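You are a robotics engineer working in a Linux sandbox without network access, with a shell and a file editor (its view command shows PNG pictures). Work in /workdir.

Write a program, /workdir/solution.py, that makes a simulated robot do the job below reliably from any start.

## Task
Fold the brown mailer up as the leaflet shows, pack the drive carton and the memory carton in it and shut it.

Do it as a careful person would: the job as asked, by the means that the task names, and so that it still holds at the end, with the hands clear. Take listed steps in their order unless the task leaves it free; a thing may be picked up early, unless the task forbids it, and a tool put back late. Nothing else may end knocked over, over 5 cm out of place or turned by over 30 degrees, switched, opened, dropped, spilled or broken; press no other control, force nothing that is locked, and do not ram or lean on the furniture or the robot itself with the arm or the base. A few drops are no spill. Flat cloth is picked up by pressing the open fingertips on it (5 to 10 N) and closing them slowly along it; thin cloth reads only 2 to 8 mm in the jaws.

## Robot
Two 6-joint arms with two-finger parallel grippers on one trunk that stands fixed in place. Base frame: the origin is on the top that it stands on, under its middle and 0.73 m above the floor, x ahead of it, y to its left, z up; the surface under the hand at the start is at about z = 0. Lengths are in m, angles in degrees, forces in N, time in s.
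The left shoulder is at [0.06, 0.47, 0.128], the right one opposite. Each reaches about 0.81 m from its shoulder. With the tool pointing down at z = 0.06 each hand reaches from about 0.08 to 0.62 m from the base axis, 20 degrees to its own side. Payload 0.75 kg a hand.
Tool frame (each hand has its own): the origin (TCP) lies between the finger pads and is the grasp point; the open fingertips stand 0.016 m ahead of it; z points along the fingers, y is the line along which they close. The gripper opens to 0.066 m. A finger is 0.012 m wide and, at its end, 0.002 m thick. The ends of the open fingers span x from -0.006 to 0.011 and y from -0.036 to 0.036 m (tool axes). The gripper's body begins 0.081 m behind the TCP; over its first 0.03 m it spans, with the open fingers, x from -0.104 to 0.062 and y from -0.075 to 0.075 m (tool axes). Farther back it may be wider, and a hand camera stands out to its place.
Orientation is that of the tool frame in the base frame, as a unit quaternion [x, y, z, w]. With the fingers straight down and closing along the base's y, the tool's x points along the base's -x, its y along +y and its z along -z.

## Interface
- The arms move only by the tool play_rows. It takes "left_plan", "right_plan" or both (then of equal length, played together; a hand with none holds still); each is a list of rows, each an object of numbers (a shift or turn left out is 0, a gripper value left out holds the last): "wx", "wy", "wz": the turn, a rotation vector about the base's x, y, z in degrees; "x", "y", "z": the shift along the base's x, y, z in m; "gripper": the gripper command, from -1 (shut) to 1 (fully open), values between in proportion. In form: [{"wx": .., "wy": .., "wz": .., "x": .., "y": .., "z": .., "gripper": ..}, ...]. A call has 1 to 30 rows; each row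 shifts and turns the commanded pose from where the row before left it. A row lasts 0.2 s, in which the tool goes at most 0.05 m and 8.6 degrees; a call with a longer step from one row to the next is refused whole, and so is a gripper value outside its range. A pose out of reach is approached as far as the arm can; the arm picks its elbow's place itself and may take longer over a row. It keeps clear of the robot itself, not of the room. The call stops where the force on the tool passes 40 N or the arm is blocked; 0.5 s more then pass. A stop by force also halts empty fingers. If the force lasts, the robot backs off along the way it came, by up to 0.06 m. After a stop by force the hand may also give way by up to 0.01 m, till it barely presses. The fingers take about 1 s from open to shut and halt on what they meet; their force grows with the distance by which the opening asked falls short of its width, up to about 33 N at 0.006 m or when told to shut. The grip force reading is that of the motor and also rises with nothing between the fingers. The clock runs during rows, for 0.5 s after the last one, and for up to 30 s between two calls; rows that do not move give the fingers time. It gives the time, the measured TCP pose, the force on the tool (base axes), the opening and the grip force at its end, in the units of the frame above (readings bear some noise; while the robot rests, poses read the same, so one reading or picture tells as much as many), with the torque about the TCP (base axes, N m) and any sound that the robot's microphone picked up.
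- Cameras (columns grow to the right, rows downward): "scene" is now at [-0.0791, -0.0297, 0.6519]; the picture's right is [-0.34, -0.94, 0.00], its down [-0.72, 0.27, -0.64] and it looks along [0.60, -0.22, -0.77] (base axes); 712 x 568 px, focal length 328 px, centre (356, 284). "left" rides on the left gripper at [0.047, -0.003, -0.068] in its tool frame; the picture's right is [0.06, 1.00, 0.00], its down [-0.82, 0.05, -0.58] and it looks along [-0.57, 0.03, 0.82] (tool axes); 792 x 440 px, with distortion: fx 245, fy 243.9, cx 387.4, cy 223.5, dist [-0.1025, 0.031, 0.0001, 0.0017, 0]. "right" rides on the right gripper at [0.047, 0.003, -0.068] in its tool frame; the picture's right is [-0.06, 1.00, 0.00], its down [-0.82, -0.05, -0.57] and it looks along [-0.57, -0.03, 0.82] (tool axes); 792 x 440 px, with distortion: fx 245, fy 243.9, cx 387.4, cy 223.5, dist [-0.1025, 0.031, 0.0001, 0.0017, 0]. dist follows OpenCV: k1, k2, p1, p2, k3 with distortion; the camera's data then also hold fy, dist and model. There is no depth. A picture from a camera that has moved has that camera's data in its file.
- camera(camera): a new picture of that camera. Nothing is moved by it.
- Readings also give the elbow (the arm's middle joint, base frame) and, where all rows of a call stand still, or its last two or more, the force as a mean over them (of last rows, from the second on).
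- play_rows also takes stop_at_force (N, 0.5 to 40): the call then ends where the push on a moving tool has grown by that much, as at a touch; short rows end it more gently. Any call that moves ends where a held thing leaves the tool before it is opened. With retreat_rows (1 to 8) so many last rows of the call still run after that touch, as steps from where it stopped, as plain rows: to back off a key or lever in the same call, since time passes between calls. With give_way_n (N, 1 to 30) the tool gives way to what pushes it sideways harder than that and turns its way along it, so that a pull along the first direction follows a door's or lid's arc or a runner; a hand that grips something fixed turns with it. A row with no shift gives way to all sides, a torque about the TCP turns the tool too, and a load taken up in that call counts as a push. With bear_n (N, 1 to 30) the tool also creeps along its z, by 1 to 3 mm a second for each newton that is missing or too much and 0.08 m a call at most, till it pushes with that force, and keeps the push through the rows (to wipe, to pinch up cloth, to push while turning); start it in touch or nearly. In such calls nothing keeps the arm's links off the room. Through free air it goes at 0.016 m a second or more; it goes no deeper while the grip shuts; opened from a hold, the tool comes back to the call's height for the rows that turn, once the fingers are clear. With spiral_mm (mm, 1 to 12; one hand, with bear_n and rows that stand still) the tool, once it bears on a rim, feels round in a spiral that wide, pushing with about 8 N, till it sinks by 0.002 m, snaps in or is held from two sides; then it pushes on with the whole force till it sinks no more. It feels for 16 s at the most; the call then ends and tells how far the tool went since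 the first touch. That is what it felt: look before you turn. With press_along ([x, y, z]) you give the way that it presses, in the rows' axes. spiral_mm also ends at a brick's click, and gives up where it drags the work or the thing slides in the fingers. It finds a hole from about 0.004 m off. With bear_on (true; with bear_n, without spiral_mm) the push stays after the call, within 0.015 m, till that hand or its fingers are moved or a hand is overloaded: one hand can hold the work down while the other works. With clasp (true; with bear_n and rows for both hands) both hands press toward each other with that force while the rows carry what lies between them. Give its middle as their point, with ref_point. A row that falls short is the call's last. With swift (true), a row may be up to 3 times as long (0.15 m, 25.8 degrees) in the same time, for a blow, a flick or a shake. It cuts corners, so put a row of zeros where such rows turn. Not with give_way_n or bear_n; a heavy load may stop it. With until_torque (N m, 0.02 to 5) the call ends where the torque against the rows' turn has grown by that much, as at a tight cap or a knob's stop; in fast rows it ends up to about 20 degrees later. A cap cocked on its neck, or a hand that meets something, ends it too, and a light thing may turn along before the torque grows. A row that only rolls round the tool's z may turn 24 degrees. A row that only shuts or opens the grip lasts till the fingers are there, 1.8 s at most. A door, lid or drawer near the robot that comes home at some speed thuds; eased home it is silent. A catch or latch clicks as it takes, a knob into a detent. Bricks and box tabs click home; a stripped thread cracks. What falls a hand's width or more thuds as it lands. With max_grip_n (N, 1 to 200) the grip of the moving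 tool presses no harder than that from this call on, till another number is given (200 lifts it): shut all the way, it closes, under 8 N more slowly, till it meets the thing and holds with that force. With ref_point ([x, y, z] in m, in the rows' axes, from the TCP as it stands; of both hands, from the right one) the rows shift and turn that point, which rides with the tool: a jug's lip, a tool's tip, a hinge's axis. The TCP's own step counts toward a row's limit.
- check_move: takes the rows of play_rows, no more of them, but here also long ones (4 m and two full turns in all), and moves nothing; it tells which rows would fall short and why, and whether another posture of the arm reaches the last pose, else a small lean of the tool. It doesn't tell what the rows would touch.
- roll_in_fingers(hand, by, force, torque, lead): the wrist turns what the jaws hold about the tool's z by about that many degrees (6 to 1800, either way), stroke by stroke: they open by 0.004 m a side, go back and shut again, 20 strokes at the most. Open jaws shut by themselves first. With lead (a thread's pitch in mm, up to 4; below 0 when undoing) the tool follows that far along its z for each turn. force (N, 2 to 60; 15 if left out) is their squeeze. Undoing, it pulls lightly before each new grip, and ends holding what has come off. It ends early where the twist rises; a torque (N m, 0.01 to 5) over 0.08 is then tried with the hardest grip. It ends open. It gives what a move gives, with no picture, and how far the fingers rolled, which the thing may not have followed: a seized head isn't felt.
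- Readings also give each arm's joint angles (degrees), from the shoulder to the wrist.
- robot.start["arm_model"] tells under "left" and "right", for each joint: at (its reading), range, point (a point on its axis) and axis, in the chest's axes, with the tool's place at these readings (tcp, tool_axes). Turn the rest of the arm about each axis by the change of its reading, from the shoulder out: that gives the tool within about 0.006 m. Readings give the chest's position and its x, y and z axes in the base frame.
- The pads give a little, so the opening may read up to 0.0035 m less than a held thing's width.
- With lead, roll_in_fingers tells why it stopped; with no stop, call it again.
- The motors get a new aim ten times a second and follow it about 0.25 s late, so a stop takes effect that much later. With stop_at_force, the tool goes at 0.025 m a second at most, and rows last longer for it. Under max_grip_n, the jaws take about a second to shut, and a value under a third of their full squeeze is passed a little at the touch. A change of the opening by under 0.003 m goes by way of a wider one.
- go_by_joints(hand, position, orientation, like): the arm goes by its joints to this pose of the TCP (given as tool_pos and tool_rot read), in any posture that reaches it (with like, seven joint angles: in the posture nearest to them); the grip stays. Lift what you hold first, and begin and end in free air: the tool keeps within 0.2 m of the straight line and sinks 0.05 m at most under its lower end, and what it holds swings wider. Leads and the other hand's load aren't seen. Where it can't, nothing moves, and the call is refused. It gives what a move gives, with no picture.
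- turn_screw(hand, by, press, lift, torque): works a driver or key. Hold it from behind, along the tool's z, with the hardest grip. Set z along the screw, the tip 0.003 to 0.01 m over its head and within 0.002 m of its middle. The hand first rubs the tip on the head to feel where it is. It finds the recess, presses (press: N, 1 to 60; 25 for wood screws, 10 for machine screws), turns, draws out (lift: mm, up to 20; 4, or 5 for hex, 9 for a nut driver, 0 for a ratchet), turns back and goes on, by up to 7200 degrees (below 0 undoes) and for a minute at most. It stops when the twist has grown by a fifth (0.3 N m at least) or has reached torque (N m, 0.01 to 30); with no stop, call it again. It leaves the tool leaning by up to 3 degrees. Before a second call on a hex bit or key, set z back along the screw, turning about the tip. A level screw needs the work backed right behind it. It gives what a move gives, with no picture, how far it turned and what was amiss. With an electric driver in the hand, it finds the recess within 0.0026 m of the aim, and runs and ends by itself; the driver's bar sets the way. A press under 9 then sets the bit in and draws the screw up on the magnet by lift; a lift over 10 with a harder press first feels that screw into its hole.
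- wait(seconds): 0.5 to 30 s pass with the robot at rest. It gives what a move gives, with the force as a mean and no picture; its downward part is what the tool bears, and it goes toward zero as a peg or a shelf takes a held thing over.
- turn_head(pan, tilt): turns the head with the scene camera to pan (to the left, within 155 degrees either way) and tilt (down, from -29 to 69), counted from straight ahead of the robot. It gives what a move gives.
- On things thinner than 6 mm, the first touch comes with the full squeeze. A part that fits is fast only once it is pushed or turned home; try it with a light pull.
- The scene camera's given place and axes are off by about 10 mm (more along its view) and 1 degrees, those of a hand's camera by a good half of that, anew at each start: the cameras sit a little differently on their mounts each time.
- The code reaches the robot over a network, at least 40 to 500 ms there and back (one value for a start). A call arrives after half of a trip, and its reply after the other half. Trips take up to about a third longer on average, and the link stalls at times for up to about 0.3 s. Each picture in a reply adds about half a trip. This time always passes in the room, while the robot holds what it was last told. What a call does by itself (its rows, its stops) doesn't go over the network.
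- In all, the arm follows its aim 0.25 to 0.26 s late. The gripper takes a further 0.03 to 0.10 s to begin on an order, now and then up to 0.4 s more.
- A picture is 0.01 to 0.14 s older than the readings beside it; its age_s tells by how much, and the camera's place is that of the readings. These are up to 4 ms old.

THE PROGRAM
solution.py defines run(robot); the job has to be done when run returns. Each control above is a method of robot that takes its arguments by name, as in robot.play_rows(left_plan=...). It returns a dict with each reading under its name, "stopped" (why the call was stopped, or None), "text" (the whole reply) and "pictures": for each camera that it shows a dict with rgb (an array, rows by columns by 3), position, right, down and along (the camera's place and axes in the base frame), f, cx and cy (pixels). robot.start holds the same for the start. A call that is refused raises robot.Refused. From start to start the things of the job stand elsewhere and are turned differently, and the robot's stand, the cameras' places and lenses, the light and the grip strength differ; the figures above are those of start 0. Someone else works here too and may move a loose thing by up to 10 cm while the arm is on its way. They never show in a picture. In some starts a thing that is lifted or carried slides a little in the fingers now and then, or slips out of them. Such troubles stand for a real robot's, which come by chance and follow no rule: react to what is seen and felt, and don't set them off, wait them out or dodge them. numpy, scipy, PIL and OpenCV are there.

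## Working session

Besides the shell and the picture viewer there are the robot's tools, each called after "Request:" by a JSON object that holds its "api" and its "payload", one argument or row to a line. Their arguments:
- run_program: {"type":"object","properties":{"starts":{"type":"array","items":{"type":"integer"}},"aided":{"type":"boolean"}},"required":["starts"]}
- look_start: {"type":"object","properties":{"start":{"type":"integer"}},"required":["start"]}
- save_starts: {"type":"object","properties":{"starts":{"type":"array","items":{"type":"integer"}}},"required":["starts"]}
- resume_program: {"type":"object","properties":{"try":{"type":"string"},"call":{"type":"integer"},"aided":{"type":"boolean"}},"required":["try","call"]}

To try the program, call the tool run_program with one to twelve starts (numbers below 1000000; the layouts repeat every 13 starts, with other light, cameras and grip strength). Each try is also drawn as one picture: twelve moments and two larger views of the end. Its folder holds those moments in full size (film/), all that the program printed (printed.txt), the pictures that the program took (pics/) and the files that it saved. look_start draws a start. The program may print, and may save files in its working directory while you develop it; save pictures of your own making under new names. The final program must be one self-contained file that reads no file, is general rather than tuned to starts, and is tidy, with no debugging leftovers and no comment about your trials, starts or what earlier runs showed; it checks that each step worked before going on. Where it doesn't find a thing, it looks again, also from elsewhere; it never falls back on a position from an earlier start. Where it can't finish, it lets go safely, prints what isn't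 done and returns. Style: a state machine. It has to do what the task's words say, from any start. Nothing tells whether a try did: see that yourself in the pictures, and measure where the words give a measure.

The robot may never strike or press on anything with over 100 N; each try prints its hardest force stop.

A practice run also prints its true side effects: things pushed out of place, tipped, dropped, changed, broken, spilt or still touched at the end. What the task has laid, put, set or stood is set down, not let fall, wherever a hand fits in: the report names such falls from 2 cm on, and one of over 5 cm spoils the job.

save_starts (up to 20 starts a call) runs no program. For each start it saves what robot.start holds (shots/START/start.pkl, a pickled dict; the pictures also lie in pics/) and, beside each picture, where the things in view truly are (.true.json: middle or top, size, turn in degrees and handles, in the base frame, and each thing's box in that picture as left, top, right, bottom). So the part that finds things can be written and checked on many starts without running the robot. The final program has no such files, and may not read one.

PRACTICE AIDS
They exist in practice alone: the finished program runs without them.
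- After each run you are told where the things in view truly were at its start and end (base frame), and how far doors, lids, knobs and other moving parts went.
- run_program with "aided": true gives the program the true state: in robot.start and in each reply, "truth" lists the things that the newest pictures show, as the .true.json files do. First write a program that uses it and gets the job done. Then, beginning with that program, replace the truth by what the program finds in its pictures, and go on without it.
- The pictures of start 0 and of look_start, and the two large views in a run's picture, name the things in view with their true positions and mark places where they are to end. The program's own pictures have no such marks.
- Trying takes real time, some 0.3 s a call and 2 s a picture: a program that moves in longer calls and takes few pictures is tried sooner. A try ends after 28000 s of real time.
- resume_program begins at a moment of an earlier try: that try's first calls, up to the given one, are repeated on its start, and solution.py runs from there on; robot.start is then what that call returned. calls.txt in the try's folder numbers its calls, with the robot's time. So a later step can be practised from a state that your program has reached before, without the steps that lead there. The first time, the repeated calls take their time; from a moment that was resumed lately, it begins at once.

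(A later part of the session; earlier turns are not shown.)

```bash
cd /workdir; ls; ls dev runs | tail -80; wc -l src/*.py; cat dev/x.sh
```

```text
__pycache__
dev
log.txt
pics
runs
shots
solution.py
src
start0
025_start8
026_start8
027_start8
028_start8
029_start8
030_start8
031_start8
032_start8
033_start8
034_start8
035_start8
036_start8
037_start8
038_start8
039_start8
040_start8
041_start8
042_start8
043_start8
044_start8
045_start8
046_start8
047_start8
048_start8
049_start8
050_start8
051_start8
052_start8
053_start8
054_start8
055_start8
056_start8
057_start8
058_start8
059_start8
060_start8
061_start8
062_start8
063_start8
064_start8
065_start8
066_start8
067_start8
068_start8
069_start8
070_start8
071_start8
072_start8
073_start8
074_start8
075_start1
075_start8
076_start1
076_start8
077_start8
078_start1
079_start8
080_start8
081_start8
082_start8
083_start8
084_start0
084_start1
084_start2
084_start4
084_start6
084_start8
085_start10
085_start11
085_start12
085_start2
085_start3
085_start5
085_start7
085_start9
086_start1
086_start10
086_start4
086_start5
086_start9
   106 src/blank.py
   254 src/core.py
   110 src/dev.py
   592 src/job.py
   359 src/see.py
   185 src/stage.py
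   155 src/stage_old.py
  1761 total
#!/bin/bash
# x.sh "args of go()"
cd /workdir; cat src/core.py src/blank.py src/see.py src/job.py src/dev.py > solution.py; printf '\n\ndef run(robot):\n    go(robot, %s)\n' "$1" >> solution.py; python3 -m py_compile solution.py
```

```bash
cd /workdir; cat src/core.py
```

```text
"""Folds a flat mailer into a box, packs two cartons in it and shuts it, with two arms."""
import re
from collections import Counter, namedtuple
from functools import lru_cache
from itertools import dropwhile

import cv2
import numpy as np
from scipy.fft import fft2, ifft2, next_fast_len
from scipy.ndimage import map_coordinates
from scipy.optimize import least_squares
from scipy.spatial.transform import Rotation

HANDS = ("left", "right")
X, Y, Z = np.eye(3)


class Failed(Exception):
    """A step did not do what it should."""


# ---------------------------------------------------------------- poses (4 x 4 matrices)

def spin(vector):
    """Rotation matrix of a rotation vector in radians."""
    return cv2.Rodrigues(np.asarray(vector, float))[0]


def spin_of(matrix):
    return Rotation.from_matrix(matrix).as_rotvec()


def pose(position=(0, 0, 0), rotation=np.eye(3)):
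    result = np.eye(4)
    result[:3, :3], result[:3, 3] = rotation, position
    return result


def turn(axis, degrees, point=(0, 0, 0)):
    """Turn about an axis through a point."""
    rotation = spin(np.radians(degrees) * np.asarray(axis, float))
    return pose(point - rotation @ point, rotation)


def apply(frame, points):
    return np.asarray(points, float) @ frame[:3, :3].T + frame[:3, 3]


def yaw_of(frame):
    return np.degrees(np.arctan2(frame[1, 0], frame[0, 0]))


def on_table(x, y, yaw):
    return pose((x, y, 0)) @ turn(Z, yaw)


def cos_sin(degrees):
    return np.cos(np.radians(degrees)), np.sin(np.radians(degrees))


def pointing(heading, dip, roll=0):
    """Hand turned to a heading and dipped below level; without roll its jaws close level."""
    level = np.array([[0, 0, 1], [0, 1, 0], [-1, 0, 0]])
    return (turn(Z, heading) @ turn(Y, dip) @ turn(X, roll))[:3, :3] @ level


def between(a, b, share, point):
    """Pose on the way from a to b, along which the given tool point runs straight."""
    rotation = spin(share * spin_of(b[:3, :3] @ a[:3, :3].T)) @ a[:3, :3]
    return pose(apply(a, point) * (1 - share) + apply(b, point) * share - rotation @ point, rotation)


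# ---------------------------------------------------------------- arms

TIP = np.array([0.003, 0, 0.016])
OPEN = 0.066


def jaws(opening):
    """The gripper command for an opening."""
    return float(np.clip(2 * opening / OPEN - 1, -1, 1))


class Arm:
    """Kinematics of one arm, with the errors of its readings and the lag of its soft joints."""
    JOINTS = [0, 1, 3, 4, 5, 6]
    FRICTION = np.radians([0.15, 0.8, 0.65, 0.25, 0.3, 0.15])

    def __init__(self, hand, start):
        model, self.hand = start["arm_model"][hand], hand
        chest = pose(start["chest position"], np.transpose(start["chest axes"]))
        axes = np.array(model["axis"], float)[self.JOINTS] @ chest[:3, :3].T
        self.axes = axes / np.linalg.norm(axes, axis=1)[:, None]
        self.points = apply(chest, np.array(model["point"])[self.JOINTS])
        self.zero = np.radians(model["at"])[self.JOINTS]
        self.range = np.radians(model["range"])[self.JOINTS]
        self.rest = chest @ pose(model["tcp"], Rotation.from_matrix(np.transpose(model["tool_axes"])).as_matrix())
        self.offset = np.zeros(6)       # true joint angles less the read ones
        self.lag = np.zeros(6)          # read joint angles less the commanded ones, friction aside
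        self.sense = np.zeros(6)        # the way each joint last turned
        self.read(start)
        self.command = self.reading
        self.aim = self.joints

    def chain(self, joints):
        """Tool pose and Jacobian."""
        frame, axes, points = np.eye(4), [], []
        for axis, point, angle in zip(self.axes, self.points, joints - self.zero):
            axes.append(frame[:3, :3] @ axis)
            points.append(apply(frame, point))
            frame = frame @ turn(axis, np.degrees(angle), point)
        frame = frame @ self.rest
        return frame, np.c_[np.cross(axes, frame[:3, 3] - points), axes].T

    def solve(self, goal, joints):
        """Joint angles near the given ones that bring the tool to the goal."""
        for _ in range(30):
            frame, jacobian = self.chain(joints)
            error = np.r_[goal[:3, 3] - frame[:3, 3], spin_of(goal[:3, :3] @ frame[:3, :3].T)]
            if np.abs(error).max() < 2e-5:
                break
            step = np.linalg.solve(jacobian.T @ jacobian + 1e-5 * np.eye(6), jacobian.T @ error)
            joints = np.clip(joints + step / max(1, np.abs(step).max() / 0.4), *self.range.T)
        return joints

    def read(self, reply):
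        hand = self.hand
        self.reading = pose(reply[hand + "_tool_pos"], Rotation.from_quat(reply[hand + "_tool_rot"]).as_matrix())
        self.read_joints = self.solve(self.reading, np.radians(reply[hand + "_joint angles"])[self.JOINTS])
        self.opening = reply[hand + "_opening"]
        self.force = np.array(reply[hand + "_wrist_force"])

    @property
    def joints(self):
        return self.read_joints + self.offset

    @property
    def tool(self):
        return self.chain(self.joints)[0]

    @property
    def goal(self):
        return self.chain(self.aim)[0]

    def swing_to(self, goal):
        """The most that one of the big joints has to turn, in degrees: their drag reads as a force on the tool."""
        return np.degrees(np.abs(self.solve(goal, self.aim) - self.aim)[:3].max())

    def learn_lag(self):
        """Take the present shortfall of a free hand as the lag to be made up for."""
        commanded = self.solve(self.command, self.read_joints)
        self.lag = self.read_joints - commanded + self.FRICTION * self.sense
        self.aim = self.joints

    def row_to(self, goal, haste):
        """The next row of a plan: it leads the goal by the lag and the friction."""
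        joints = self.solve(goal, self.aim)
        self.sense = np.clip(self.sense + np.clip((joints - self.aim) / np.radians(0.12), -haste, haste), -1, 1)
        self.aim = joints
        command = self.chain(joints - self.offset - self.lag + self.FRICTION * self.sense)[0]
        shift = command[:3, 3] - self.command[:3, 3]
        twist = np.degrees(spin_of(command[:3, :3] @ self.command[:3, :3].T))
        shift /= max(1, np.linalg.norm(shift) / 0.049)
        twist /= max(1, np.linalg.norm(twist) / 8.5)
        self.command = pose(self.command[:3, 3] + shift, spin(np.radians(twist)) @ self.command[:3, :3])
        return dict(zip(("x", "y", "z", "wx", "wy", "wz"), map(float, np.r_[shift, twist])))


class Rig:
    """Both arms, moved in true coordinates."""

    def __init__(self, robot):
        self.robot = robot
        self.arms = {hand: Arm(hand, robot.start) for hand in HANDS}
        self.clicks = 0
        self.touching = set()

    def call(self, name, **arguments):
        reply = getattr(self.robot, name)(**arguments)
        if "left_tool_pos" in reply:
            self.clicks += " ".join(re.findall(r"heard:.*", reply["text"])).count("click")
            for arm in self.arms.values():
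                arm.read(reply)
        return reply

    def plan(self, paths, speed, grip, hold):
        """Rows that lead the hands through their poses in step, and the pose that each row is bound for."""
        last = {hand: self.arms[hand].goal for hand in paths}
        plans, bound = {hand: [] for hand in {*paths, *grip}}, []
        opening = {hand: self.arms[hand].opening for hand in grip}
        for index in range(max(map(len, paths.values()), default=0)):
            goals = {hand: path[min(index, len(path) - 1)] for hand, path in paths.items()}
            shift = max(np.linalg.norm(apply(goals[hand], TIP) - apply(last[hand], TIP)) for hand in paths)
            twist = max(np.linalg.norm(spin_of(goals[hand][:3, :3] @ last[hand][:3, :3].T)) for hand in paths)
            swing = max(self.arms[hand].swing_to(goals[hand]) for hand in paths)
            count = int(max(shift / (0.2 * speed), np.degrees(twist) / min(6.5, 2 + 40 * speed), swing / (2 + 12 * speed))) + 1
            for step in range(1, count + 1):
                bound.append(index)
                for hand in paths:
                    goal = between(last[hand], goals[hand], step / count, TIP)
                    plans[hand].append(self.arms[hand].row_to(goal, haste=40 * speed))
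                    if isinstance(grip.get(hand), list):
                        opening[hand] += (grip[hand][min(index, len(grip[hand]) - 1)] - opening[hand]) / (count + 1 - step)
                        plans[hand][-1]["gripper"] = jaws(opening[hand])
            last = goals
        bound += [bound[-1] if bound else 0] * max(hold, not bound)
        for hand, plan in plans.items():
            plan += [{"x": 0.0} for _ in range(len(bound) - len(plan))]
            if hand in grip and not isinstance(grip[hand], list):
                plan[0]["gripper"] = jaws(grip[hand])
        return plans, bound

    def move(self, paths, speed=0.15, grip=None, free=True, hold=0, again=4, **options):
        """Leads the hands through their lists of poses. After a stop it goes on more slowly, a few times;
        a hand that meets something at the end of its way stays there."""
        grip = grip or {}
        paths = {hand: list(path) if isinstance(path, list) else [path] for hand, path in paths.items()}
        for hand in paths:
            if free is True or hand in (free or ()):
                self.arms[hand].learn_lag()
        plans, bound = self.plan(paths, speed, grip, hold)
        for first in range(0, len(bound), 30):
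            rows = {hand + "_plan": plan[first:first + 30] for hand, plan in plans.items()}
            reply = self.call("play_rows", **rows, **options)
            stopped = reply["stopped"] or ("out of reach" if "out of reach" in reply["text"] else None)
            if not stopped:
                continue
            waiting = {hand: [arm.goal] for hand, arm in self.arms.items() if hand not in paths}
            for arm in self.arms.values():
                arm.command, arm.aim = arm.reading, arm.joints
            row = re.search(r"row (\d+)", stopped)
            again -= 2 if "force" in stopped else 1
            if again < 0 or not row:
                raise Failed("a hand does not get where it should: " + stopped.split(" (the readings")[0])
            index = bound[min(first + int(row[1]), len(bound)) - 1]
            paths = {**waiting, **{hand: path[min(index, len(path) - 1):] for hand, path in paths.items()}}
            self.touching = {hand for hand, path in paths.items()
                             if "force" in stopped and hand in stopped and len(path) == 1 and self.miss(hand, path[0]) < 0.016}
            paths = {hand: [self.arms[hand].goal] if hand in self.touching else path for hand, path in paths.items()}
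            grip = {hand: value[min(index, len(value) - 1):] if isinstance(value, list) else value for hand, value in grip.items()}
            return self.move(paths, 0.7 * speed, grip, False, hold, again, **options)

    def miss(self, hand, goal):
        return np.linalg.norm(apply(goal, TIP) - apply(self.arms[hand].tool, TIP))

    def place(self, paths, tolerance=0.0015, **options):
        """Moves free hands, then corrects them until they stand where they should or touch something."""
        self.touching = set()
        self.move(paths, **options)
        goals = {hand: path[-1] if isinstance(path, list) else path for hand, path in paths.items()}
        for _ in range(3):
            goals = {hand: goal for hand, goal in goals.items() if hand not in self.touching and self.miss(hand, goal) > tolerance}
            if goals:
                self.move(goals)
```

```bash
cd /workdir; sed -n 1,330p src/job.py
```

```text
# ---------------------------------------------------------------- the job
# Places are in mm here. They are written for the left side of the box and mirrored for the right.

HAND = {1: "left", -1: "right"}
MIRROR = np.diag([1.0, -1, 1, 1])
Carton = namedtuple("Carton", "name hue length width height place")
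CARTONS = (Carton("drive carton", 108, 104, 54, 18, 30), Carton("memory carton", 65, 88, 46, 17, -35))
PLACE = {"x": 6, "y": 6, "yaw": 2}                              # how far a mailer on the table may be off
HELD = {"x": 7, "y": 6, "yaw": 3, "tilt": 3, "lift": 1.5, "roll": 1, "front": 3, "back": 4, "lid": 1.5}
TIPPED = {**HELD, "x": 18, "tilt": 9, "lift": 3, "front": 9, "back": 9}


def placed(position, rotation, point=TIP):
    """The pose of a hand that has a point of its own at the position."""
    return pose(np.asarray(position, float) / 1000 - rotation @ point, rotation)


def mirrored(frame, side):
    return frame if side > 0 else MIRROR @ frame @ MIRROR


def fingertip(which, opening=OPEN):
    return TIP + [0, which * (opening / 2 + 0.001), 0]


def backed(tool, distance):
    return tool @ pose((0, 0, -distance / 1000))


def spot(panel, angles, point):
    """Where a point of the flat blank gets to when the creases are folded."""
    return apply(folded(panel, angles), np.asarray(point, float) / 1000) * 1000


def apart(a, b):
    """How far, at the most, the corners of two box frames lie from each other."""
    corners = np.array([(0.06, 0.1, 0), (-0.06, -0.1, 0), (0.06, -0.1, 0)])
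    return np.linalg.norm(apply(a, corners) - apply(b, corners), axis=1).max() * 1000


def require(condition, problem):
    if not condition:
        raise Failed(problem)


class Job:
    """A state machine: each state is a method that checks its own work and names the next state."""

    def __init__(self, robot):
        self.rig = Rig(robot)
        self.arms = self.rig.arms
        self.eyes = Eyes(self.rig)
        self.shape = {"x": 280, "y": 40, "yaw": 0}      # what is known of the mailer
        self.side = -1                                  # the side that is being built
        self.holder = None                              # the hand that holds the mailer
        self.clicks = Counter()
        self.packed = 0
        self.failures = Counter()

    def run(self, state="survey"):
        while state != "done":
            state = self.step(state)

    def step(self, state):
        try:
            return getattr(self, state)()
        except Failed as failure:
            print(f"{state}: {failure}")
            return "done"

    # ------------------------------------------------------------ tools of the states

    @property
    def box(self):
        return box_of(self.shape)

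    def at(self, side, position, rotation, point=TIP):
        return self.box @ mirrored(placed(position, rotation, point), side)

    def over(self, side, position, heading, dip, point=TIP):
        """Like at, but heading and dip count from the table, however the box is tipped."""
        tipped = (turn(Z, -self.shape["yaw"]) @ self.box)[:3, :3]
        return self.at(side, position, mirrored(pose(rotation=tipped), side)[:3, :3].T @ pointing(heading, dip), point)

    @staticmethod
    def parked(side):
        return mirrored(placed((285, 285, 190), pointing(-40, 80)), side)

    def park(self, *sides):
        self.rig.move({HAND[side]: self.parked(side) for side in sides}, speed=0.2)

    def doubts(self, shape):
        """How badly a shape goes with the table under it and with the hand that holds it."""
        frames = frames_of(shape)
        heights = np.einsum("nj,nj->n", frames[PIECE_PANEL, 2, :3], PIECE_MIDDLE) + frames[PIECE_PANEL, 2, 3]
        misfits = [min(heights.min() - 0.0005, 0) / 0.003]
        if self.holder:
            grasp = self.grasp_of(shape)
            misfits += [*(apply(grasp, TIP) - apply(self.grasp, TIP)) / [0.005, 0.005, 0.004], *(grasp - self.grasp)[:3, 1] / 0.09]
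        return np.array(misfits)

    def look(self, spread, expect=None, hands=(), scan=None):
        """Brings what is known of the mailer up to date; tells how far it lay from where it was thought to."""
        views = [self.eyes.view(name) for name in ("scene", *hands)]
        guess = {**self.shape, **(expect or {})}
        fits = [fit_shape(views, guess, spread, self.doubts)]
        if not self.holder and agreement(views, fits[0][0]) < 0.7:
            fits += [fit_shape(views, other, {**spread, **PLACE}, self.doubts) for other in hunt_shape(views[:1], guess, 120, 30)]
        shape = max(fits, key=lambda fit: fit[1])[0]
        for name, angles in (scan or {}).items():
            shape[name] = max(angles, key=lambda angle: evidence(views, {**shape, name: angle}, 2) - abs(angle - guess.get(name, 0)) / 10)
        if scan:
            shape = fit_shape(views, shape, {**spread, **dict.fromkeys(scan, 3)}, self.doubts)[0]
        self.fit = agreement(views, shape)
        require(self.fit > 0.45, "the mailer is not seen")
        self.shape, self.views = shape, views
        self.feel_front()
        return apart(box_of(guess), self.box)

    def feel_front(self):
        """The jaws that hold the front wall tell its angle better than a picture."""
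        if self.holder and self.held_panel == "front":
            x, _, z = self.arms[self.holder].tool[:3, 1] @ self.box[:3, :3]
            self.shape["front"] = np.degrees(np.arctan2(z, x) + np.pi / 2) % 180

    def approach(self, paths, spread=PLACE, **options):
        """Brings hands to their places by the mailer and makes sure that it still lies there."""
        self.rig.place(paths(), **{"tolerance": 0.003, **options})
        shifted = self.look(spread)
        require(shifted < 20, "the mailer has been moved")
        if shifted > 2:
            self.rig.place({hand: path[-1] if isinstance(path, list) else path for hand, path in paths().items()}, tolerance=0.003)

    def hold(self, side, panel):
        """Notes that a hand holds a panel."""
        self.holder, self.held_panel, self.sink = HAND[side], panel, 0
        self.feel_front()
        self.grasp = self.grasp_of(self.shape)

    def grasp_of(self, shape):
        """The holder's pose on the panel that it holds."""
        return np.linalg.inv(box_of(shape) @ folded(self.held_panel, shape)) @ self.arms[self.holder].tool

    def carry(self, speed=0.1, sink=None, **goal):
        """The holder leads the mailer into another posture, aiming so many mm (sink) into the table."""
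        def panel(posture):
            return box_of(posture) @ folded(self.held_panel, posture)

        start = {name: self.shape.get(name, 0) for name in ("x", "y", "yaw", "tilt", "roll", "lift", "front")}
        start["lift"] -= max(self.sink, 0)
        self.sink = self.sink if sink is None else sink
        goal = {**start, "roll": 0, "lift": -self.sink, **goal}
        grasp = np.linalg.inv(panel(start)) @ self.arms[self.holder].goal
        path = [panel({name: start[name] + share * (goal[name] - start[name]) for name in start}) @ grasp
                for share in np.linspace(0, 1, 5)[1:]]
        self.rig.move({self.holder: path}, speed, free=False, hold=2)
        self.shape.update(goal, lift=max(goal["lift"], 0))

    def lean(self, force=15):
        """The holder presses the tipped mailer down, so that the table keeps it from sliding."""
        for _ in range(4):
            lack = force - self.arms[self.holder].force[2]
            if lack > 2 and self.sink < 22:
                self.carry(0.03, sink=self.sink + min(lack, 7))

    def tip(self, **goal):
        """Brings the mailer, lying on its back wall, to a tilt and its front wall to an angle."""
        for _ in range(5):
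            self.carry(0.05, **goal)
            self.lean()
            self.look(TIPPED, {"back": goal["tilt"]} if self.side < 0 else {})
            if all(abs(self.shape[name] - goal[name]) < 3 for name in goal):
                return
        raise Failed("the mailer does not lie on its back wall")

    # ------------------------------------------------------------ states

    def survey(self):
        """Finds the blank, and from its pictures the errors of the cameras and the joints."""
        self.rig.move({HAND[side]: self.parked(side) for side in HAND}, speed=0.2, grip=dict.fromkeys(HANDS, OPEN))
        for pan, tilt in ((0, 60), (0, 50), (-20, 58), (20, 58)):
            self.rig.call("turn_head", pan=pan, tilt=tilt)
            scene = self.eyes.view("scene")
            blank = hunt_shape([scene], {"x": 280, "y": 40, "yaw": 0}, 180, 66)[0]
            scene.camera = self.eyes.register(scene, blank)
            if agreement([scene], blank) > 0.7:
                break
        else:
            raise Failed("the flat mailer is not found")
        views = [scene]
        for position, bearing in (((250, 150, 150), (-60, 55, -80)), ((320, 100, 100), (-10, 90, -70)),
                                  ((370, 230, 140), (-130, 55, -80)), ((360, 220, 140), (-90, 45, 30)),
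                                  ((170, 90, 150), (-80, 55, 40)), ((245, 165, 110), (-30, 55, 100))):
            self.rig.move({HAND[side]: mirrored(placed(position, pointing(*bearing)), side) for side in HAND}, speed=0.2, hold=1)
            views += [self.eyes.view(hand) for hand in HANDS]
        self.park(1, -1)
        self.shape = self.eyes.calibrate(views, blank)
        require(np.median([agreement([view], self.shape) for view in views]) > 0.6, "the pictures of the blank disagree")
        return "align"

    def align(self):
        """Slides the blank under two fingertips to where both arms work best."""
        goal = {"x": 255, "y": 65, "yaw": 15}

        def tip(side, shape, height):
            return box_of(shape) @ placed((0, side * 140, height), pointing(-side * 70 - 0.7 * shape["yaw"], 78))

        def pressing(side, shape):
            reach = np.linalg.norm((tip(side, shape, 0)[:3, 3] - self.arms[HAND[side]].points[0])[:2])
            return tip(side, shape, 4 - 50 * reach ** 2)        # an arm is the softer the farther it reaches

        self.look(PLACE)
        for _ in range(7):
            off = {name: goal[name] - self.shape[name] for name in goal}
            if max(abs(off["x"]), abs(off["y"]), 2.5 * abs(off["yaw"])) < 12:
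                return "lift_ear"
            self.approach(lambda: {HAND[side]: tip(side, self.shape, 25) for side in HAND}, grip=dict.fromkeys(HANDS, 0))
            way = [{name: self.shape[name] + share * (off[name] + np.clip(0.3 * off[name], -6, 6)) for name in goal}
                   for share in np.linspace(0, 1, 4)]
            self.rig.move({HAND[side]: pressing(side, way[0]) for side in HAND}, speed=0.03)
            self.rig.move({HAND[side]: [pressing(side, shape) for shape in way[1:]] + [tip(side, way[-1], 25)] for side in HAND},
                          speed=0.05, free=False)
            self.look({"x": 12, "y": 12, "yaw": 4}, goal)
        raise Failed("the blank does not slide")

    def lift_ear(self):
        """The right hand pins the blank; a left fingertip bears on the edge of the front ear and raises it."""
        ear, lower = ("front ear", 1), fingertip(1)
        pin, rod = pointing(90, 55, 90), pointing(-149, 66, -90)
        edge, outward = np.array([112.0, 137, 0]), np.array([*cos_sin(31), 0])
        self.rig.move({"right": self.at(1, (-40, -60, 60), pin), "left": self.at(1, (90, 170, 80), pointing(-120, 75, -45))},
                      grip={"left": OPEN, "right": 0})
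        self.rig.move({"right": self.at(1, (-35, 40, 30), pin), "left": self.at(1, edge + 12 * outward + 50 * Z, rod, lower)})
        for _ in range(5):
            self.approach(lambda: {"right": self.at(1, (-33, 50, 20), pin), "left": self.at(1, edge + 10 * outward + 12 * Z, rod, lower)})
            radial = (apply(self.box, edge / 1000) - self.arms["left"].points[0]) * [1, 1, 0] @ self.box[:3, :3]
            radial /= np.linalg.norm(radial)
            push = -24 * (outward - 0.6 * (outward @ radial) * radial)
            self.rig.move({"right": self.at(1, (-33, 45, -15), pin), "left": self.at(1, edge + 10 * outward - 8 * Z, rod, lower)}, speed=0.04)
            self.rig.move({"left": self.at(1, edge + push - 5 * Z, rod, lower)}, speed=0.04, free=False)
            self.rig.move({"left": [self.at(1, spot(ear, {ear: angle, "front": angle / 4}, edge) + share * push, rod, lower)
                                    for angle, share in ((0, 0.6), (15, 0.6), (30, 0.7), (46, 0.9))]}, speed=0.03, free=False)
            self.rig.move({"left": self.at(1, edge + 20 * outward + 35 * Z, rod, lower), "right": self.at(1, (-33, 45, 20), pin)},
                          speed=0.06, free=False)
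            self.look({**PLACE, "front": 1}, {ear: 28}, hands=["left"], scan={ear: range(0, 50, 3)})
            if self.shape[ear] > 17:
                return "raise_front"
        raise Failed("the front ear does not come off the table")

    def raise_front(self):
        """The left hand slips a finger under the raised ear, grips it and creases the front wall by it."""
        ear, lower, pin = ("front ear", 1), fingertip(1), pointing(90, 55, 90)
        grasp = placed((88, 105, HALF), pointing(-120, 0, -90))
        scoop = (folded(ear, {ear: 58}) @ grasp)[:3, :3]

        def by_ear(front):
            return self.box @ folded(ear, {ear: min(80, 58 + 0.4 * front), "front": front}) @ grasp

        self.rig.place({"left": [self.at(1, (112, 165, 30), scoop, lower), self.at(1, (105, 160, 6), scoop, lower)],
                        "right": self.at(1, (0, -15, 20), pin)}, tolerance=0.003)
        self.rig.move({"right": self.at(1, (0, -20, -15), pin)}, speed=0.05)
        self.rig.move({"left": [self.at(1, (98, 135, 5), scoop, lower), self.at(1, (87, 102, 8), scoop, lower)]}, speed=0.05)
        self.rig.move({"left": by_ear(0)}, speed=0.025, grip={"left": 0}, free=False, hold=4)
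        require(self.arms["left"].opening > 0.001, "the front ear is not gripped")
        self.rig.move({"left": [by_ear(front) for front in (15, 30, 45, 60, 72, 85)]}, speed=0.06, free=False, hold=3)
        self.rig.move({"left": by_ear(55)}, speed=0.06, free=False)
        self.rig.move({}, grip={"left": 0.03}, hold=3)
        self.rig.move({"left": backed(by_ear(55), 70)}, speed=0.08, free=False)
        self.rig.move({"right": self.at(1, (0, -25, 40), pin)}, speed=0.06, free=False)
        self.rig.move({"right": self.at(1, (-40, -190, 130), pointing(40, 70)), "left": self.at(1, (80, 130, 120), pointing(-90, 85))})
        self.look({**PLACE, "front": 6, ear: 6}, {"front": 44, ear: 46}, scan={"front": range(0, 70, 4)})
        require(self.shape["front"] > 25, "the front wall does not stay up")
        return "grip_front"

    def grip_front(self):
        """The left hand takes the front wall upright between its jaws; it holds the mailer by it from now on."""
        hand = pointing(-90, 63)
        astride = lambda: self.at(1, (86, 45, 18), hand)
        self.approach(lambda: {"left": [backed(astride(), 85), backed(astride(), 50)]}, grip={"left": OPEN})
        self.rig.move({"left": astride()}, speed=0.06)
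        self.rig.move({"left": self.at(1, (57, 45, 16), hand)}, speed=0.025, grip={"left": 0}, free=False, hold=4)
        require(0.001 < self.arms["left"].opening < 0.004, "the front wall is not gripped")
        self.look({**PLACE, "front": 1}, {"front": 90})
        self.hold(1, "front")
        return "raise_back"

    def raise_back(self):
        """The right hand pins the back wall while the left tips the floor up and over against it."""
        pin = pointing(-30, 50, -30)
        self.carry(x=360, y=60, yaw=4)
        self.look(HELD)
        flat = dict(self.shape)
        self.rig.place({"right": [self.at(-1, (-114, 130, 90), pin), self.at(-1, (-114, 80, 20), pin)]}, grip={"right": 0}, tolerance=0.003)
        self.rig.move({"right": self.at(-1, (-112, 82, -12), pin)}, speed=0.04)
        self.carry(tilt=50, front=50)
        self.carry(tilt=95, front=30, sink=8)
        self.lean()
        self.rig.move({"right": [box_of(flat) @ mirrored(placed(position, pin), -1)
                                 for position in ((-118, 84, 10), (-170, 140, 20), (-150, 230, 90))]}, speed=0.08, free=False)
        self.carry(tilt=120)
        self.carry(tilt=60, front=50, sink=0, x=375)
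        self.carry(tilt=0, front=90)
        self.carry(x=299, yaw=0)
        self.look({**HELD, "back": 3}, {"back": 53}, scan={"back": range(0, 80, 2)})
        require(self.shape["back"] > 34, "the back wall does not stay up")
        return "fold_ears"

    def fold_ears(self):
        """The free hand pushes the two ears of its side far round, so that they stay about square."""
        side = self.side
        ears = [("back ear", side), ("front ear", side)][::side]
        for _ in range(3):
            for ear in dropwhile(lambda ear: self.shape.get(ear, 0) > 66, ears):
                self.push_ear(ear[0])
            self.rig.move({HAND[side]: self.at(side, (0, 205, 75), pointing(-90, 80))}, grip={HAND[side]: OPEN}, hold=2)
            self.look(HELD, dict.fromkeys(ears, 78), hands=[HAND[side]])
            for ear in ears:
                self.shape[ear] = max(range(0, 140, 4), key=lambda angle: brown_cover(self.views[1], {**self.shape, ear: angle}, ear))
            if min(self.shape[ear] for ear in ears) > 66:
                self.rig.move({HAND[side]: self.at(side, (40, 250, 120), pointing(-90, 70))}, grip={HAND[side]: 0})
                return "lay_back"
        raise Failed(f"the ears on the {HAND[side]} do not stay folded")

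    def push_ear(self, name):
        side, hand = self.side, HAND[self.side]
        wall, way = ("front", 1) if name == "front ear" else ("back", -1)

        def tip(angle):
```

```bash
cd /workdir; sed -n 330,600p src/job.py
```

```text
        def tip(angle):
            return spot((name, 1), {wall: self.shape[wall], (name, 1): angle}, (way * 96, 133, -3))

        def finger(angle):
            swing = 25 * np.clip(angle / 90, 0, 1) * (self.shape["back"] > 70)
            return pointing(-90, 45, -90) if way > 0 else pointing(-100 - swing, 42, -90)

        behind = tip(-25) + 14 * min(way, 0) * X
        self.rig.place({hand: [self.at(side, behind + (0, 45, 20), finger(0)), self.at(side, behind + 3 * Z, finger(0))]},
                       tolerance=0.004, grip={hand: 0})
        self.rig.place({hand: [self.at(side, tip(angle), finger(angle)) for angle in (0, 30, 60, 90, 120, 155)]}, speed=0.08, tolerance=0.004)
        self.rig.move({hand: [self.at(side, tip(100), finger(100)), self.at(side, (way * 25, 170, 50), finger(0))]}, speed=0.1, free=False)

    def lay_back(self):
        """Tips the mailer onto its back wall, short of square: the ears then stand clear of the side wall's crease."""
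        if self.side < 0:
            self.carry(tilt=45, front=70, sink=-8, x=390, y=60, yaw=3)
            self.carry(tilt=88, front=78, sink=-10, x=410)
            self.carry(0.05, sink=6)
            self.look(TIPPED, {"back": 88})
            require(self.shape["tilt"] > 70, "the mailer does not tip onto its back wall")
            self.lean()
            self.tip(tilt=80, front=79)
        else:
            self.carry(tilt=86, sink=4, x=399)
            self.look(HELD)
        return "raise_side"

    def raise_side(self):
        """A fingertip sweeps the side wall up against the ears."""
        side = self.side
        hand = HAND[side]

        def behind(angle, reach):
            cos, sin = cos_sin(angle)
            return 37, 98 + reach * cos + 6 * sin, HALF + reach * sin - 6 * cos

        self.rig.place({hand: [self.over(side, (100, 220, 40), -100, 60), self.over(side, (100, 260, -30), -115, 60),
                               self.over(side, (35, 200, -25), -115, 60)]}, grip={hand: 0}, tolerance=0.004)
        self.rig.move({hand: [self.over(side, behind(angle, reach), heading, dip) for angle, reach, heading, dip in (
            (0, 100, -115, 60), (20, 100, -115, 60), (40, 100, -115, 60), (60, 95, -105, 50), (88, 85, -105, 50))]}, speed=0.06, free=False)
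        self.rig.move({hand: self.over(side, (35, 175, 70), -100, 55)})
        self.look({**HELD, ("outer", side): 6}, {("outer", side): 52, ("front ear", side): 87, ("back ear", side): 87},
                  scan={("outer", side): range(0, 90, 4)})
        require(self.shape["outer", side] > 30, f"the {hand} side wall does not stay up")
        return "roll_inner"

    def span(self, outer, inner, x=-5, dip=22):
        """The pose and opening that put the working hand's fingertips at two (y, z) places in the box."""
        gap = np.subtract(outer, inner)
        opening = (np.hypot(*gap) - 2) / 1000
        return self.over(self.side, (x, *inner), np.degrees(np.arctan2(gap[1], gap[0])), dip, fingertip(-1, opening)), opening

    def stroke(self, spans, exact=False, **options):
        hand = HAND[self.side]
        poses, openings = map(list, zip(*spans))
        if exact:
            self.rig.place({hand: poses}, grip={hand: openings}, **options)
        else:
            self.rig.move({hand: poses}, grip={hand: openings}, free=False, **options)

    def roll_inner(self):
        """One finger keeps the outer wall upright while the other rolls the inner wall over and down to its slots."""
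        side = self.side
        hand, outer, top, inner = HAND[side], ("outer", side), ("top", side), ("inner", side)
        spread = {**HELD, outer: 3, top: 8, inner: 8}
        clicks = self.rig.clicks
        self.stroke([(self.over(side, position, heading, dip), 0.05) for position, heading, dip in (
            ((20, 190, 40), -95, 55), ((20, 200, 40), -70, 68), ((0, 200, 40), -35, 55))]
                    + [self.span((212, 26), (172, 58), dip=30)], exact=True, tolerance=0.003)
        to_come = 91 - self.shape["tilt"]       # each degree of tilt brings the wall a millimetre along the fingers
        self.stroke([self.span((174, 39), (135, 72), dip=27), self.span((139, 45 + to_come), (102, 81 + to_come))], speed=0.06)
        self.shape.update({outer: 89, top: 4, inner: 3, ("front ear", side): 90, ("back ear", side): 90})
        self.tip(tilt=90, **({"front": 83} if side < 0 else {}))
        self.stroke([self.span((122, 48), (85, 84)), self.span((102, 50), (64, 85)), self.span((100, 46), (54, 72))], speed=0.04)
        self.look(spread, {top: 60, inner: 13})
        self.stroke([self.span((100, 38), (54, 56)), self.span((100, 25), (63, 35), -12, 26)], speed=0.04)
        self.look(spread, {top: 80, inner: 40})
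        self.stroke([self.span((101, 12), (76, 12), -18, 28)], exact=True, speed=0.04, tolerance=0.002)
        self.stroke([self.span((101, 22), (84, 22), -18, 28), self.span((101, 32), (88.5, 32), -18, 28)], speed=0.015)
        self.look(spread, {outer: 90, top: 78, inner: 100})
        if self.rig.clicks < clicks + 2:
            self.seat_tabs()
        self.clicks[side] += self.rig.clicks - clicks
        self.shape.update({outer: 90, top: 80, inner: 100})
        return "hand_over" if side < 0 else "set_down"

    def seat_tabs(self):
        """Squeezes the double wall, then leans on it with a light grip: its foot swings over the slots."""
        hand = HAND[self.side]
        self.rig.move({}, grip={hand: 0}, hold=5)
        self.rig.move({}, grip={hand: 0}, hold=5, max_grip_n=10)
        upright, pivot = self.arms[hand].tool, apply(self.box, (0, self.side * 0.094, 0.045))
        self.rig.move({hand: [turn(self.side * self.box[:3, 0], angle, pivot) @ upright for angle in (5, 10, 15, 19)]},
                      speed=0.02, hold=2, free=False)
        self.rig.move({hand: upright}, grip={hand: 0.02}, hold=3, free=False, max_grip_n=200)

    def hand_over(self):
        """The right hand takes the finished right wall, and stands the mailer up for its left side."""
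        self.rig.place({"right": self.over(-1, (-10, 94.5, 14), 0, 30)}, grip={"right": 0.024}, speed=0.06)
        self.rig.move({}, grip={"right": 0}, hold=5)
        require(0.006 < self.arms["right"].opening < 0.012, "the right wall is not double")
        self.rig.move({}, grip={"left": 0.05}, hold=3)
        self.rig.move({"left": backed(self.arms["left"].tool, 80)}, speed=0.08)
        self.rig.move({"left": [self.over(1, (80, 130, 100), -30, 50), self.parked(1)]})
        self.holder = None
        self.look(HELD)
        self.hold(-1, "floor")
        self.carry(tilt=0, sink=2, x=309, y=0, yaw=0)
        self.look(HELD)
        self.side = 1
        return "fold_ears"

    def set_down(self):
        """Stands the folded box on the table and lets go of it."""
        self.rig.move({}, grip={"left": 0.055}, hold=2)
        self.look(HELD)
        self.rig.move({"left": [self.over(1, (-5, 95, 35), -5, 28), self.over(1, (15, 95, 90), -5, 30)]}, speed=0.08)
        self.rig.move({"left": [self.over(1, (25, 150, 95), -20, 40), self.over(1, (60, 230, 60), -50, 65)]}, speed=0.1)
        self.look(HELD)
        self.carry(tilt=0, sink=3, x=255, y=0, yaw=0)
        self.rig.move({}, grip={"right": 0.055}, hold=3)
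        self.rig.move({"right": backed(self.arms["right"].tool, 80)}, speed=0.08)
        self.rig.move({"right": self.at(-1, (60, 200, 150), pointing(-60, 75))})
        self.holder = None
        self.look({"x": 10, "y": 8, "yaw": 3, "back": 2, "front": 1}, {"lift": 0, "roll": 0, "tilt": 0, "back": 85, "front": 84, "lid": 0})
        return "press_tabs"

    def press_tabs(self):
        """Presses down each side wall whose tabs have not been heard to click."""
        for side, hand in HAND.items():
            for x in (30, 15):
                if self.clicks[side] >= 2:
                    break
                clicks, finger = self.rig.clicks, pointing(-90, 80)
                self.approach(lambda: {hand: [self.at(side, (60, 170, 130), finger), self.at(side, (x, 93, 110), finger),
                                              self.at(side, (x, 93, 76), finger)]}, grip={hand: 0}, tolerance=0.0015)
                self.rig.move({hand: self.at(side, (x, 93, 50), finger)}, speed=0.03, hold=2)
                self.rig.move({hand: [self.at(side, (x, 93, 100), finger), self.at(side, (60, 200, 150), finger)]}, speed=0.08, free=False)
                self.clicks[side] += self.rig.clicks - clicks
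            require(self.clicks[side] >= 2, f"the tabs of the {hand} wall do not click")
        return "pack"

    def pack(self):
        """The right hand sets the next carton down in the box."""
        carton, down = CARTONS[self.packed], pointing(0, 90)
        self.park(1, -1)
        self.look({**PLACE, "back": 2})
        place = self.locate(carton, "scene")
        for height in (130, 60, 60, 60):
            self.rig.place({"right": place @ placed((15, 0, height), down)}, grip={"right": OPEN})
            before, place = place, self.locate(carton, "right")
            if height < 100 and apart(before, place) < 12:
                break
        self.rig.place({"right": place @ placed((15, 0, 30), down)})
        self.rig.move({"right": place @ placed((15, 0, 6), down)}, speed=0.06)
        self.rig.move({}, grip={"right": 0}, hold=5)
        gripped = lambda: abs(self.arms["right"].opening * 1000 + 2 - carton.width) < 4
        require(gripped(), f"the {carton.name} is not gripped")
        inside = lambda x, z: self.at(1, (x, carton.place, z), down)
        self.rig.move({"right": [place @ placed((15, 0, 120), down), self.at(1, (40, -150, 125), pointing(25, 90))]})
        self.approach(lambda: {"right": [inside(30, 100), inside(15, 82)]}, tolerance=0.0015)
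        require(gripped(), f"the {carton.name} has slipped out")
        self.rig.move({"right": inside(15, 40)}, speed=0.05)
        self.rig.place({"right": inside(13, 12)}, speed=0.05)
        self.rig.move({}, grip={"right": carton.width / 1000 + 0.006}, hold=4)
        self.rig.move({"right": [inside(15, 50), inside(30, 110)]}, speed=0.08)
        self.look(PLACE)
        self.rig.move({"right": self.at(-1, (40, 170, 150), pointing(-30, 80))})
        self.packed += 1
        return "pack" if self.packed < len(CARTONS) else "fold_wings"

    def locate(self, carton, camera):
        place = find_carton(self.eyes.view(camera), carton, 0.004)
        require(place is not None, f"the {carton.name} is not seen")
        return place @ turn(Z, 180 * (abs((yaw_of(place) - 30 + 180) % 360 - 180) > 90))

    def on_wing(self, side, wing, lid, back, reach=31):
        cos, sin = cos_sin(10)
        grasp = placed((-197, 86.8 + reach, HALF), np.array([[sin, 0, cos], [cos, 0, -sin], [0, 1, 0]]))
        return self.box @ mirrored(folded(("wing", 1), {"back": back, "lid": lid, ("wing", 1): wing}) @ grasp, side)

    def fold_wings(self):
        """Each hand grips a wing of the lid and folds it; together they lead the wings into the box."""
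        self.park(1, -1)
        self.look({**PLACE, "back": 2, "lid": 1})
        back = lambda: self.shape["back"] + self.shape["lid"]
        self.approach(lambda: {HAND[side]: [backed(self.on_wing(side, 0, 0, back(), 60), 110), backed(self.on_wing(side, 0, 0, back()), 45)]
                               for side in HAND}, grip=dict.fromkeys(HANDS, 0.04))
        self.rig.place({HAND[side]: self.on_wing(side, 0, 0, back()) for side in HAND}, speed=0.08, tolerance=0.003)
        self.rig.move({}, grip=dict.fromkeys(HANDS, 0), hold=5)
        require(min(arm.opening for arm in self.arms.values()) > 0.001, "the lid's wings are not gripped")
        self.shape.update(x=232, y=0, yaw=0)
        for rows, speed in ((((0, 0, back()), (25, 0, 84), (50, 0, 84), (72, 0, 84), (94, 0, 84)), 0.08),
                            (((94, 20, 88), (93, 35, 88), (91, 55, 88)), 0.06)):
            self.rig.move({HAND[side]: [self.on_wing(side, *row) for row in rows] for side in HAND}, speed, free=False, hold=1)
        self.look({**PLACE, "back": 1, "lid": 4}, {"back": 87, "lid": 57, ("wing", 1): 88, ("wing", -1): 88})
        require(self.shape["lid"] > 48, "the wings do not go into the box")
        return "fold_flap"

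    def leave_wing(self, side):
        hand = HAND[side]
        self.rig.move({}, grip={hand: 0.036}, hold=3)
        behind = backed(self.arms[hand].goal, 38)
        self.rig.move({hand: behind}, speed=0.06, free=False)
        self.rig.move({hand: pose(side * 0.07 * self.box[:3, 1]) @ behind})

    def on_lid(self, lid, gap):
        return self.at(-1, spot("lid", {"back": 89, "lid": lid}, (-157, 0, -gap)), pointing(-70, 55))

    def on_flap(self, flap, lid, twist=0):
        """The left hand's grip on the flap's end, turned by so many degrees more than the flap."""
        cos, sin = cos_sin(35)
        grip = np.array([-273, 72, HALF])
        grasp = turn(Y, twist, grip / 1000) @ placed(grip, np.array([[cos, 0, -sin], [-sin, 0, -cos], [0, 1, 0]]))
        return self.box @ folded("flap", {"back": 89, "lid": lid, "flap": flap}) @ grasp

    def flap_in_hand(self):
        """The flap's angle, from where the left fingertips are beside the lid."""
        x, _, z = apply(np.linalg.inv(self.box @ folded("lid", self.shape)) @ self.arms["left"].tool, TIP) * 1000
        return np.degrees(np.arctan2(z - HALF, PANELS["flap"][2][0] - x))

    def fold_flap(self):
        """The left hand grips the tuck flap and bends it under the lid, while a right fingertip bears on the lid."""
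        self.leave_wing(1)
        self.hold(-1, "floor")
        self.carry(0.06, x=235, y=5, yaw=-22)
        self.holder = None
        self.rig.move({"left": self.at(1, (40, 190, 170), pointing(-130, 35))}, grip={"left": 0.05})
        self.look({"x": 10, "y": 10, "yaw": 5, "back": 1, "lid": 3})
        lid = self.shape["lid"] + self.shape["back"] - 89
        self.rig.place({"left": [pose(gap * self.box[:3, 1]) @ self.on_flap(0, lid) for gap in (0.08, 0.03)]}, tolerance=0.003)
        self.rig.place({"left": self.on_flap(0, lid)}, speed=0.08)
        self.rig.move({}, grip={"left": 0}, hold=5)
        require(self.arms["left"].opening > 0.001, "the tuck flap is not gripped")
        self.leave_wing(-1)
        self.rig.place({"right": [self.at(-1, (60, 170, 190), pointing(-120, 55)), self.on_lid(lid, 70), self.on_lid(lid, 12)]}, grip={"right": 0})
        self.rig.move({"right": self.on_lid(54, -4)}, speed=0.04)
        self.rig.move({"left": [self.on_flap(flap, 54, flap / 8) for flap in (20, 40, 60, 80)]}, speed=0.08, free=False, hold=1)
        for twist in (12, 18, 24):
            self.rig.move({"left": self.on_flap(104, 54, twist), "right": self.on_lid(54, -4)}, speed=0.04, free=False, hold=2)
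            self.look({**PLACE, "back": 1, "lid": 3}, {"flap": 100})
            self.shape["flap"], self.twist = self.flap_in_hand(), twist
            if self.shape["flap"] > 98:
                return "shut_lid"
        raise Failed("the tuck flap does not bend under the lid")

    def shut_lid(self):
        """Both hands lower the lid until the flap is behind the front wall; then a fingertip presses it home."""
        press = pointing(-100, 40)
        self.rig.move({"left": [self.on_flap(104, lid, self.twist) for lid in (62, 69)],
                       "right": [self.on_lid(lid, -4) for lid in (62, 69)]}, speed=0.03, free=False, hold=2)
        self.rig.move({"left": self.on_flap(94, 69), "right": self.on_lid(72, -5)}, speed=0.03, free=False, grip={"left": 0.01}, hold=3)
        self.rig.move({"left": backed(self.on_flap(94, 69), 45)}, speed=0.05, free=False)
        self.rig.move({"right": self.on_lid(82, -6)}, speed=0.03, free=False, hold=1)
        self.look({**PLACE, "back": 1, "lid": 5}, {"lid": 78}, scan={"flap": range(30, 110, 5)})
        self.rig.place({"left": [self.at(1, (60, 130, 130), press), self.at(1, (40, 60, 115), press)]}, grip={"left": 0}, tolerance=0.004)
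        self.rig.move({"left": self.at(1, (42, 60, 56), press)}, speed=0.04, hold=3)
        self.rig.move({"left": self.at(1, (42, 60, 100), press), "right": self.at(-1, (-25, 0, 110), pointing(-70, 55))}, speed=0.05, free=False)
        self.park(1, -1)
        self.look({**PLACE, "lid": 5}, {"lid": 93, "flap": 84})
        require(self.shape["lid"] > 85, "the lid does not stay shut")
        return "done"
```

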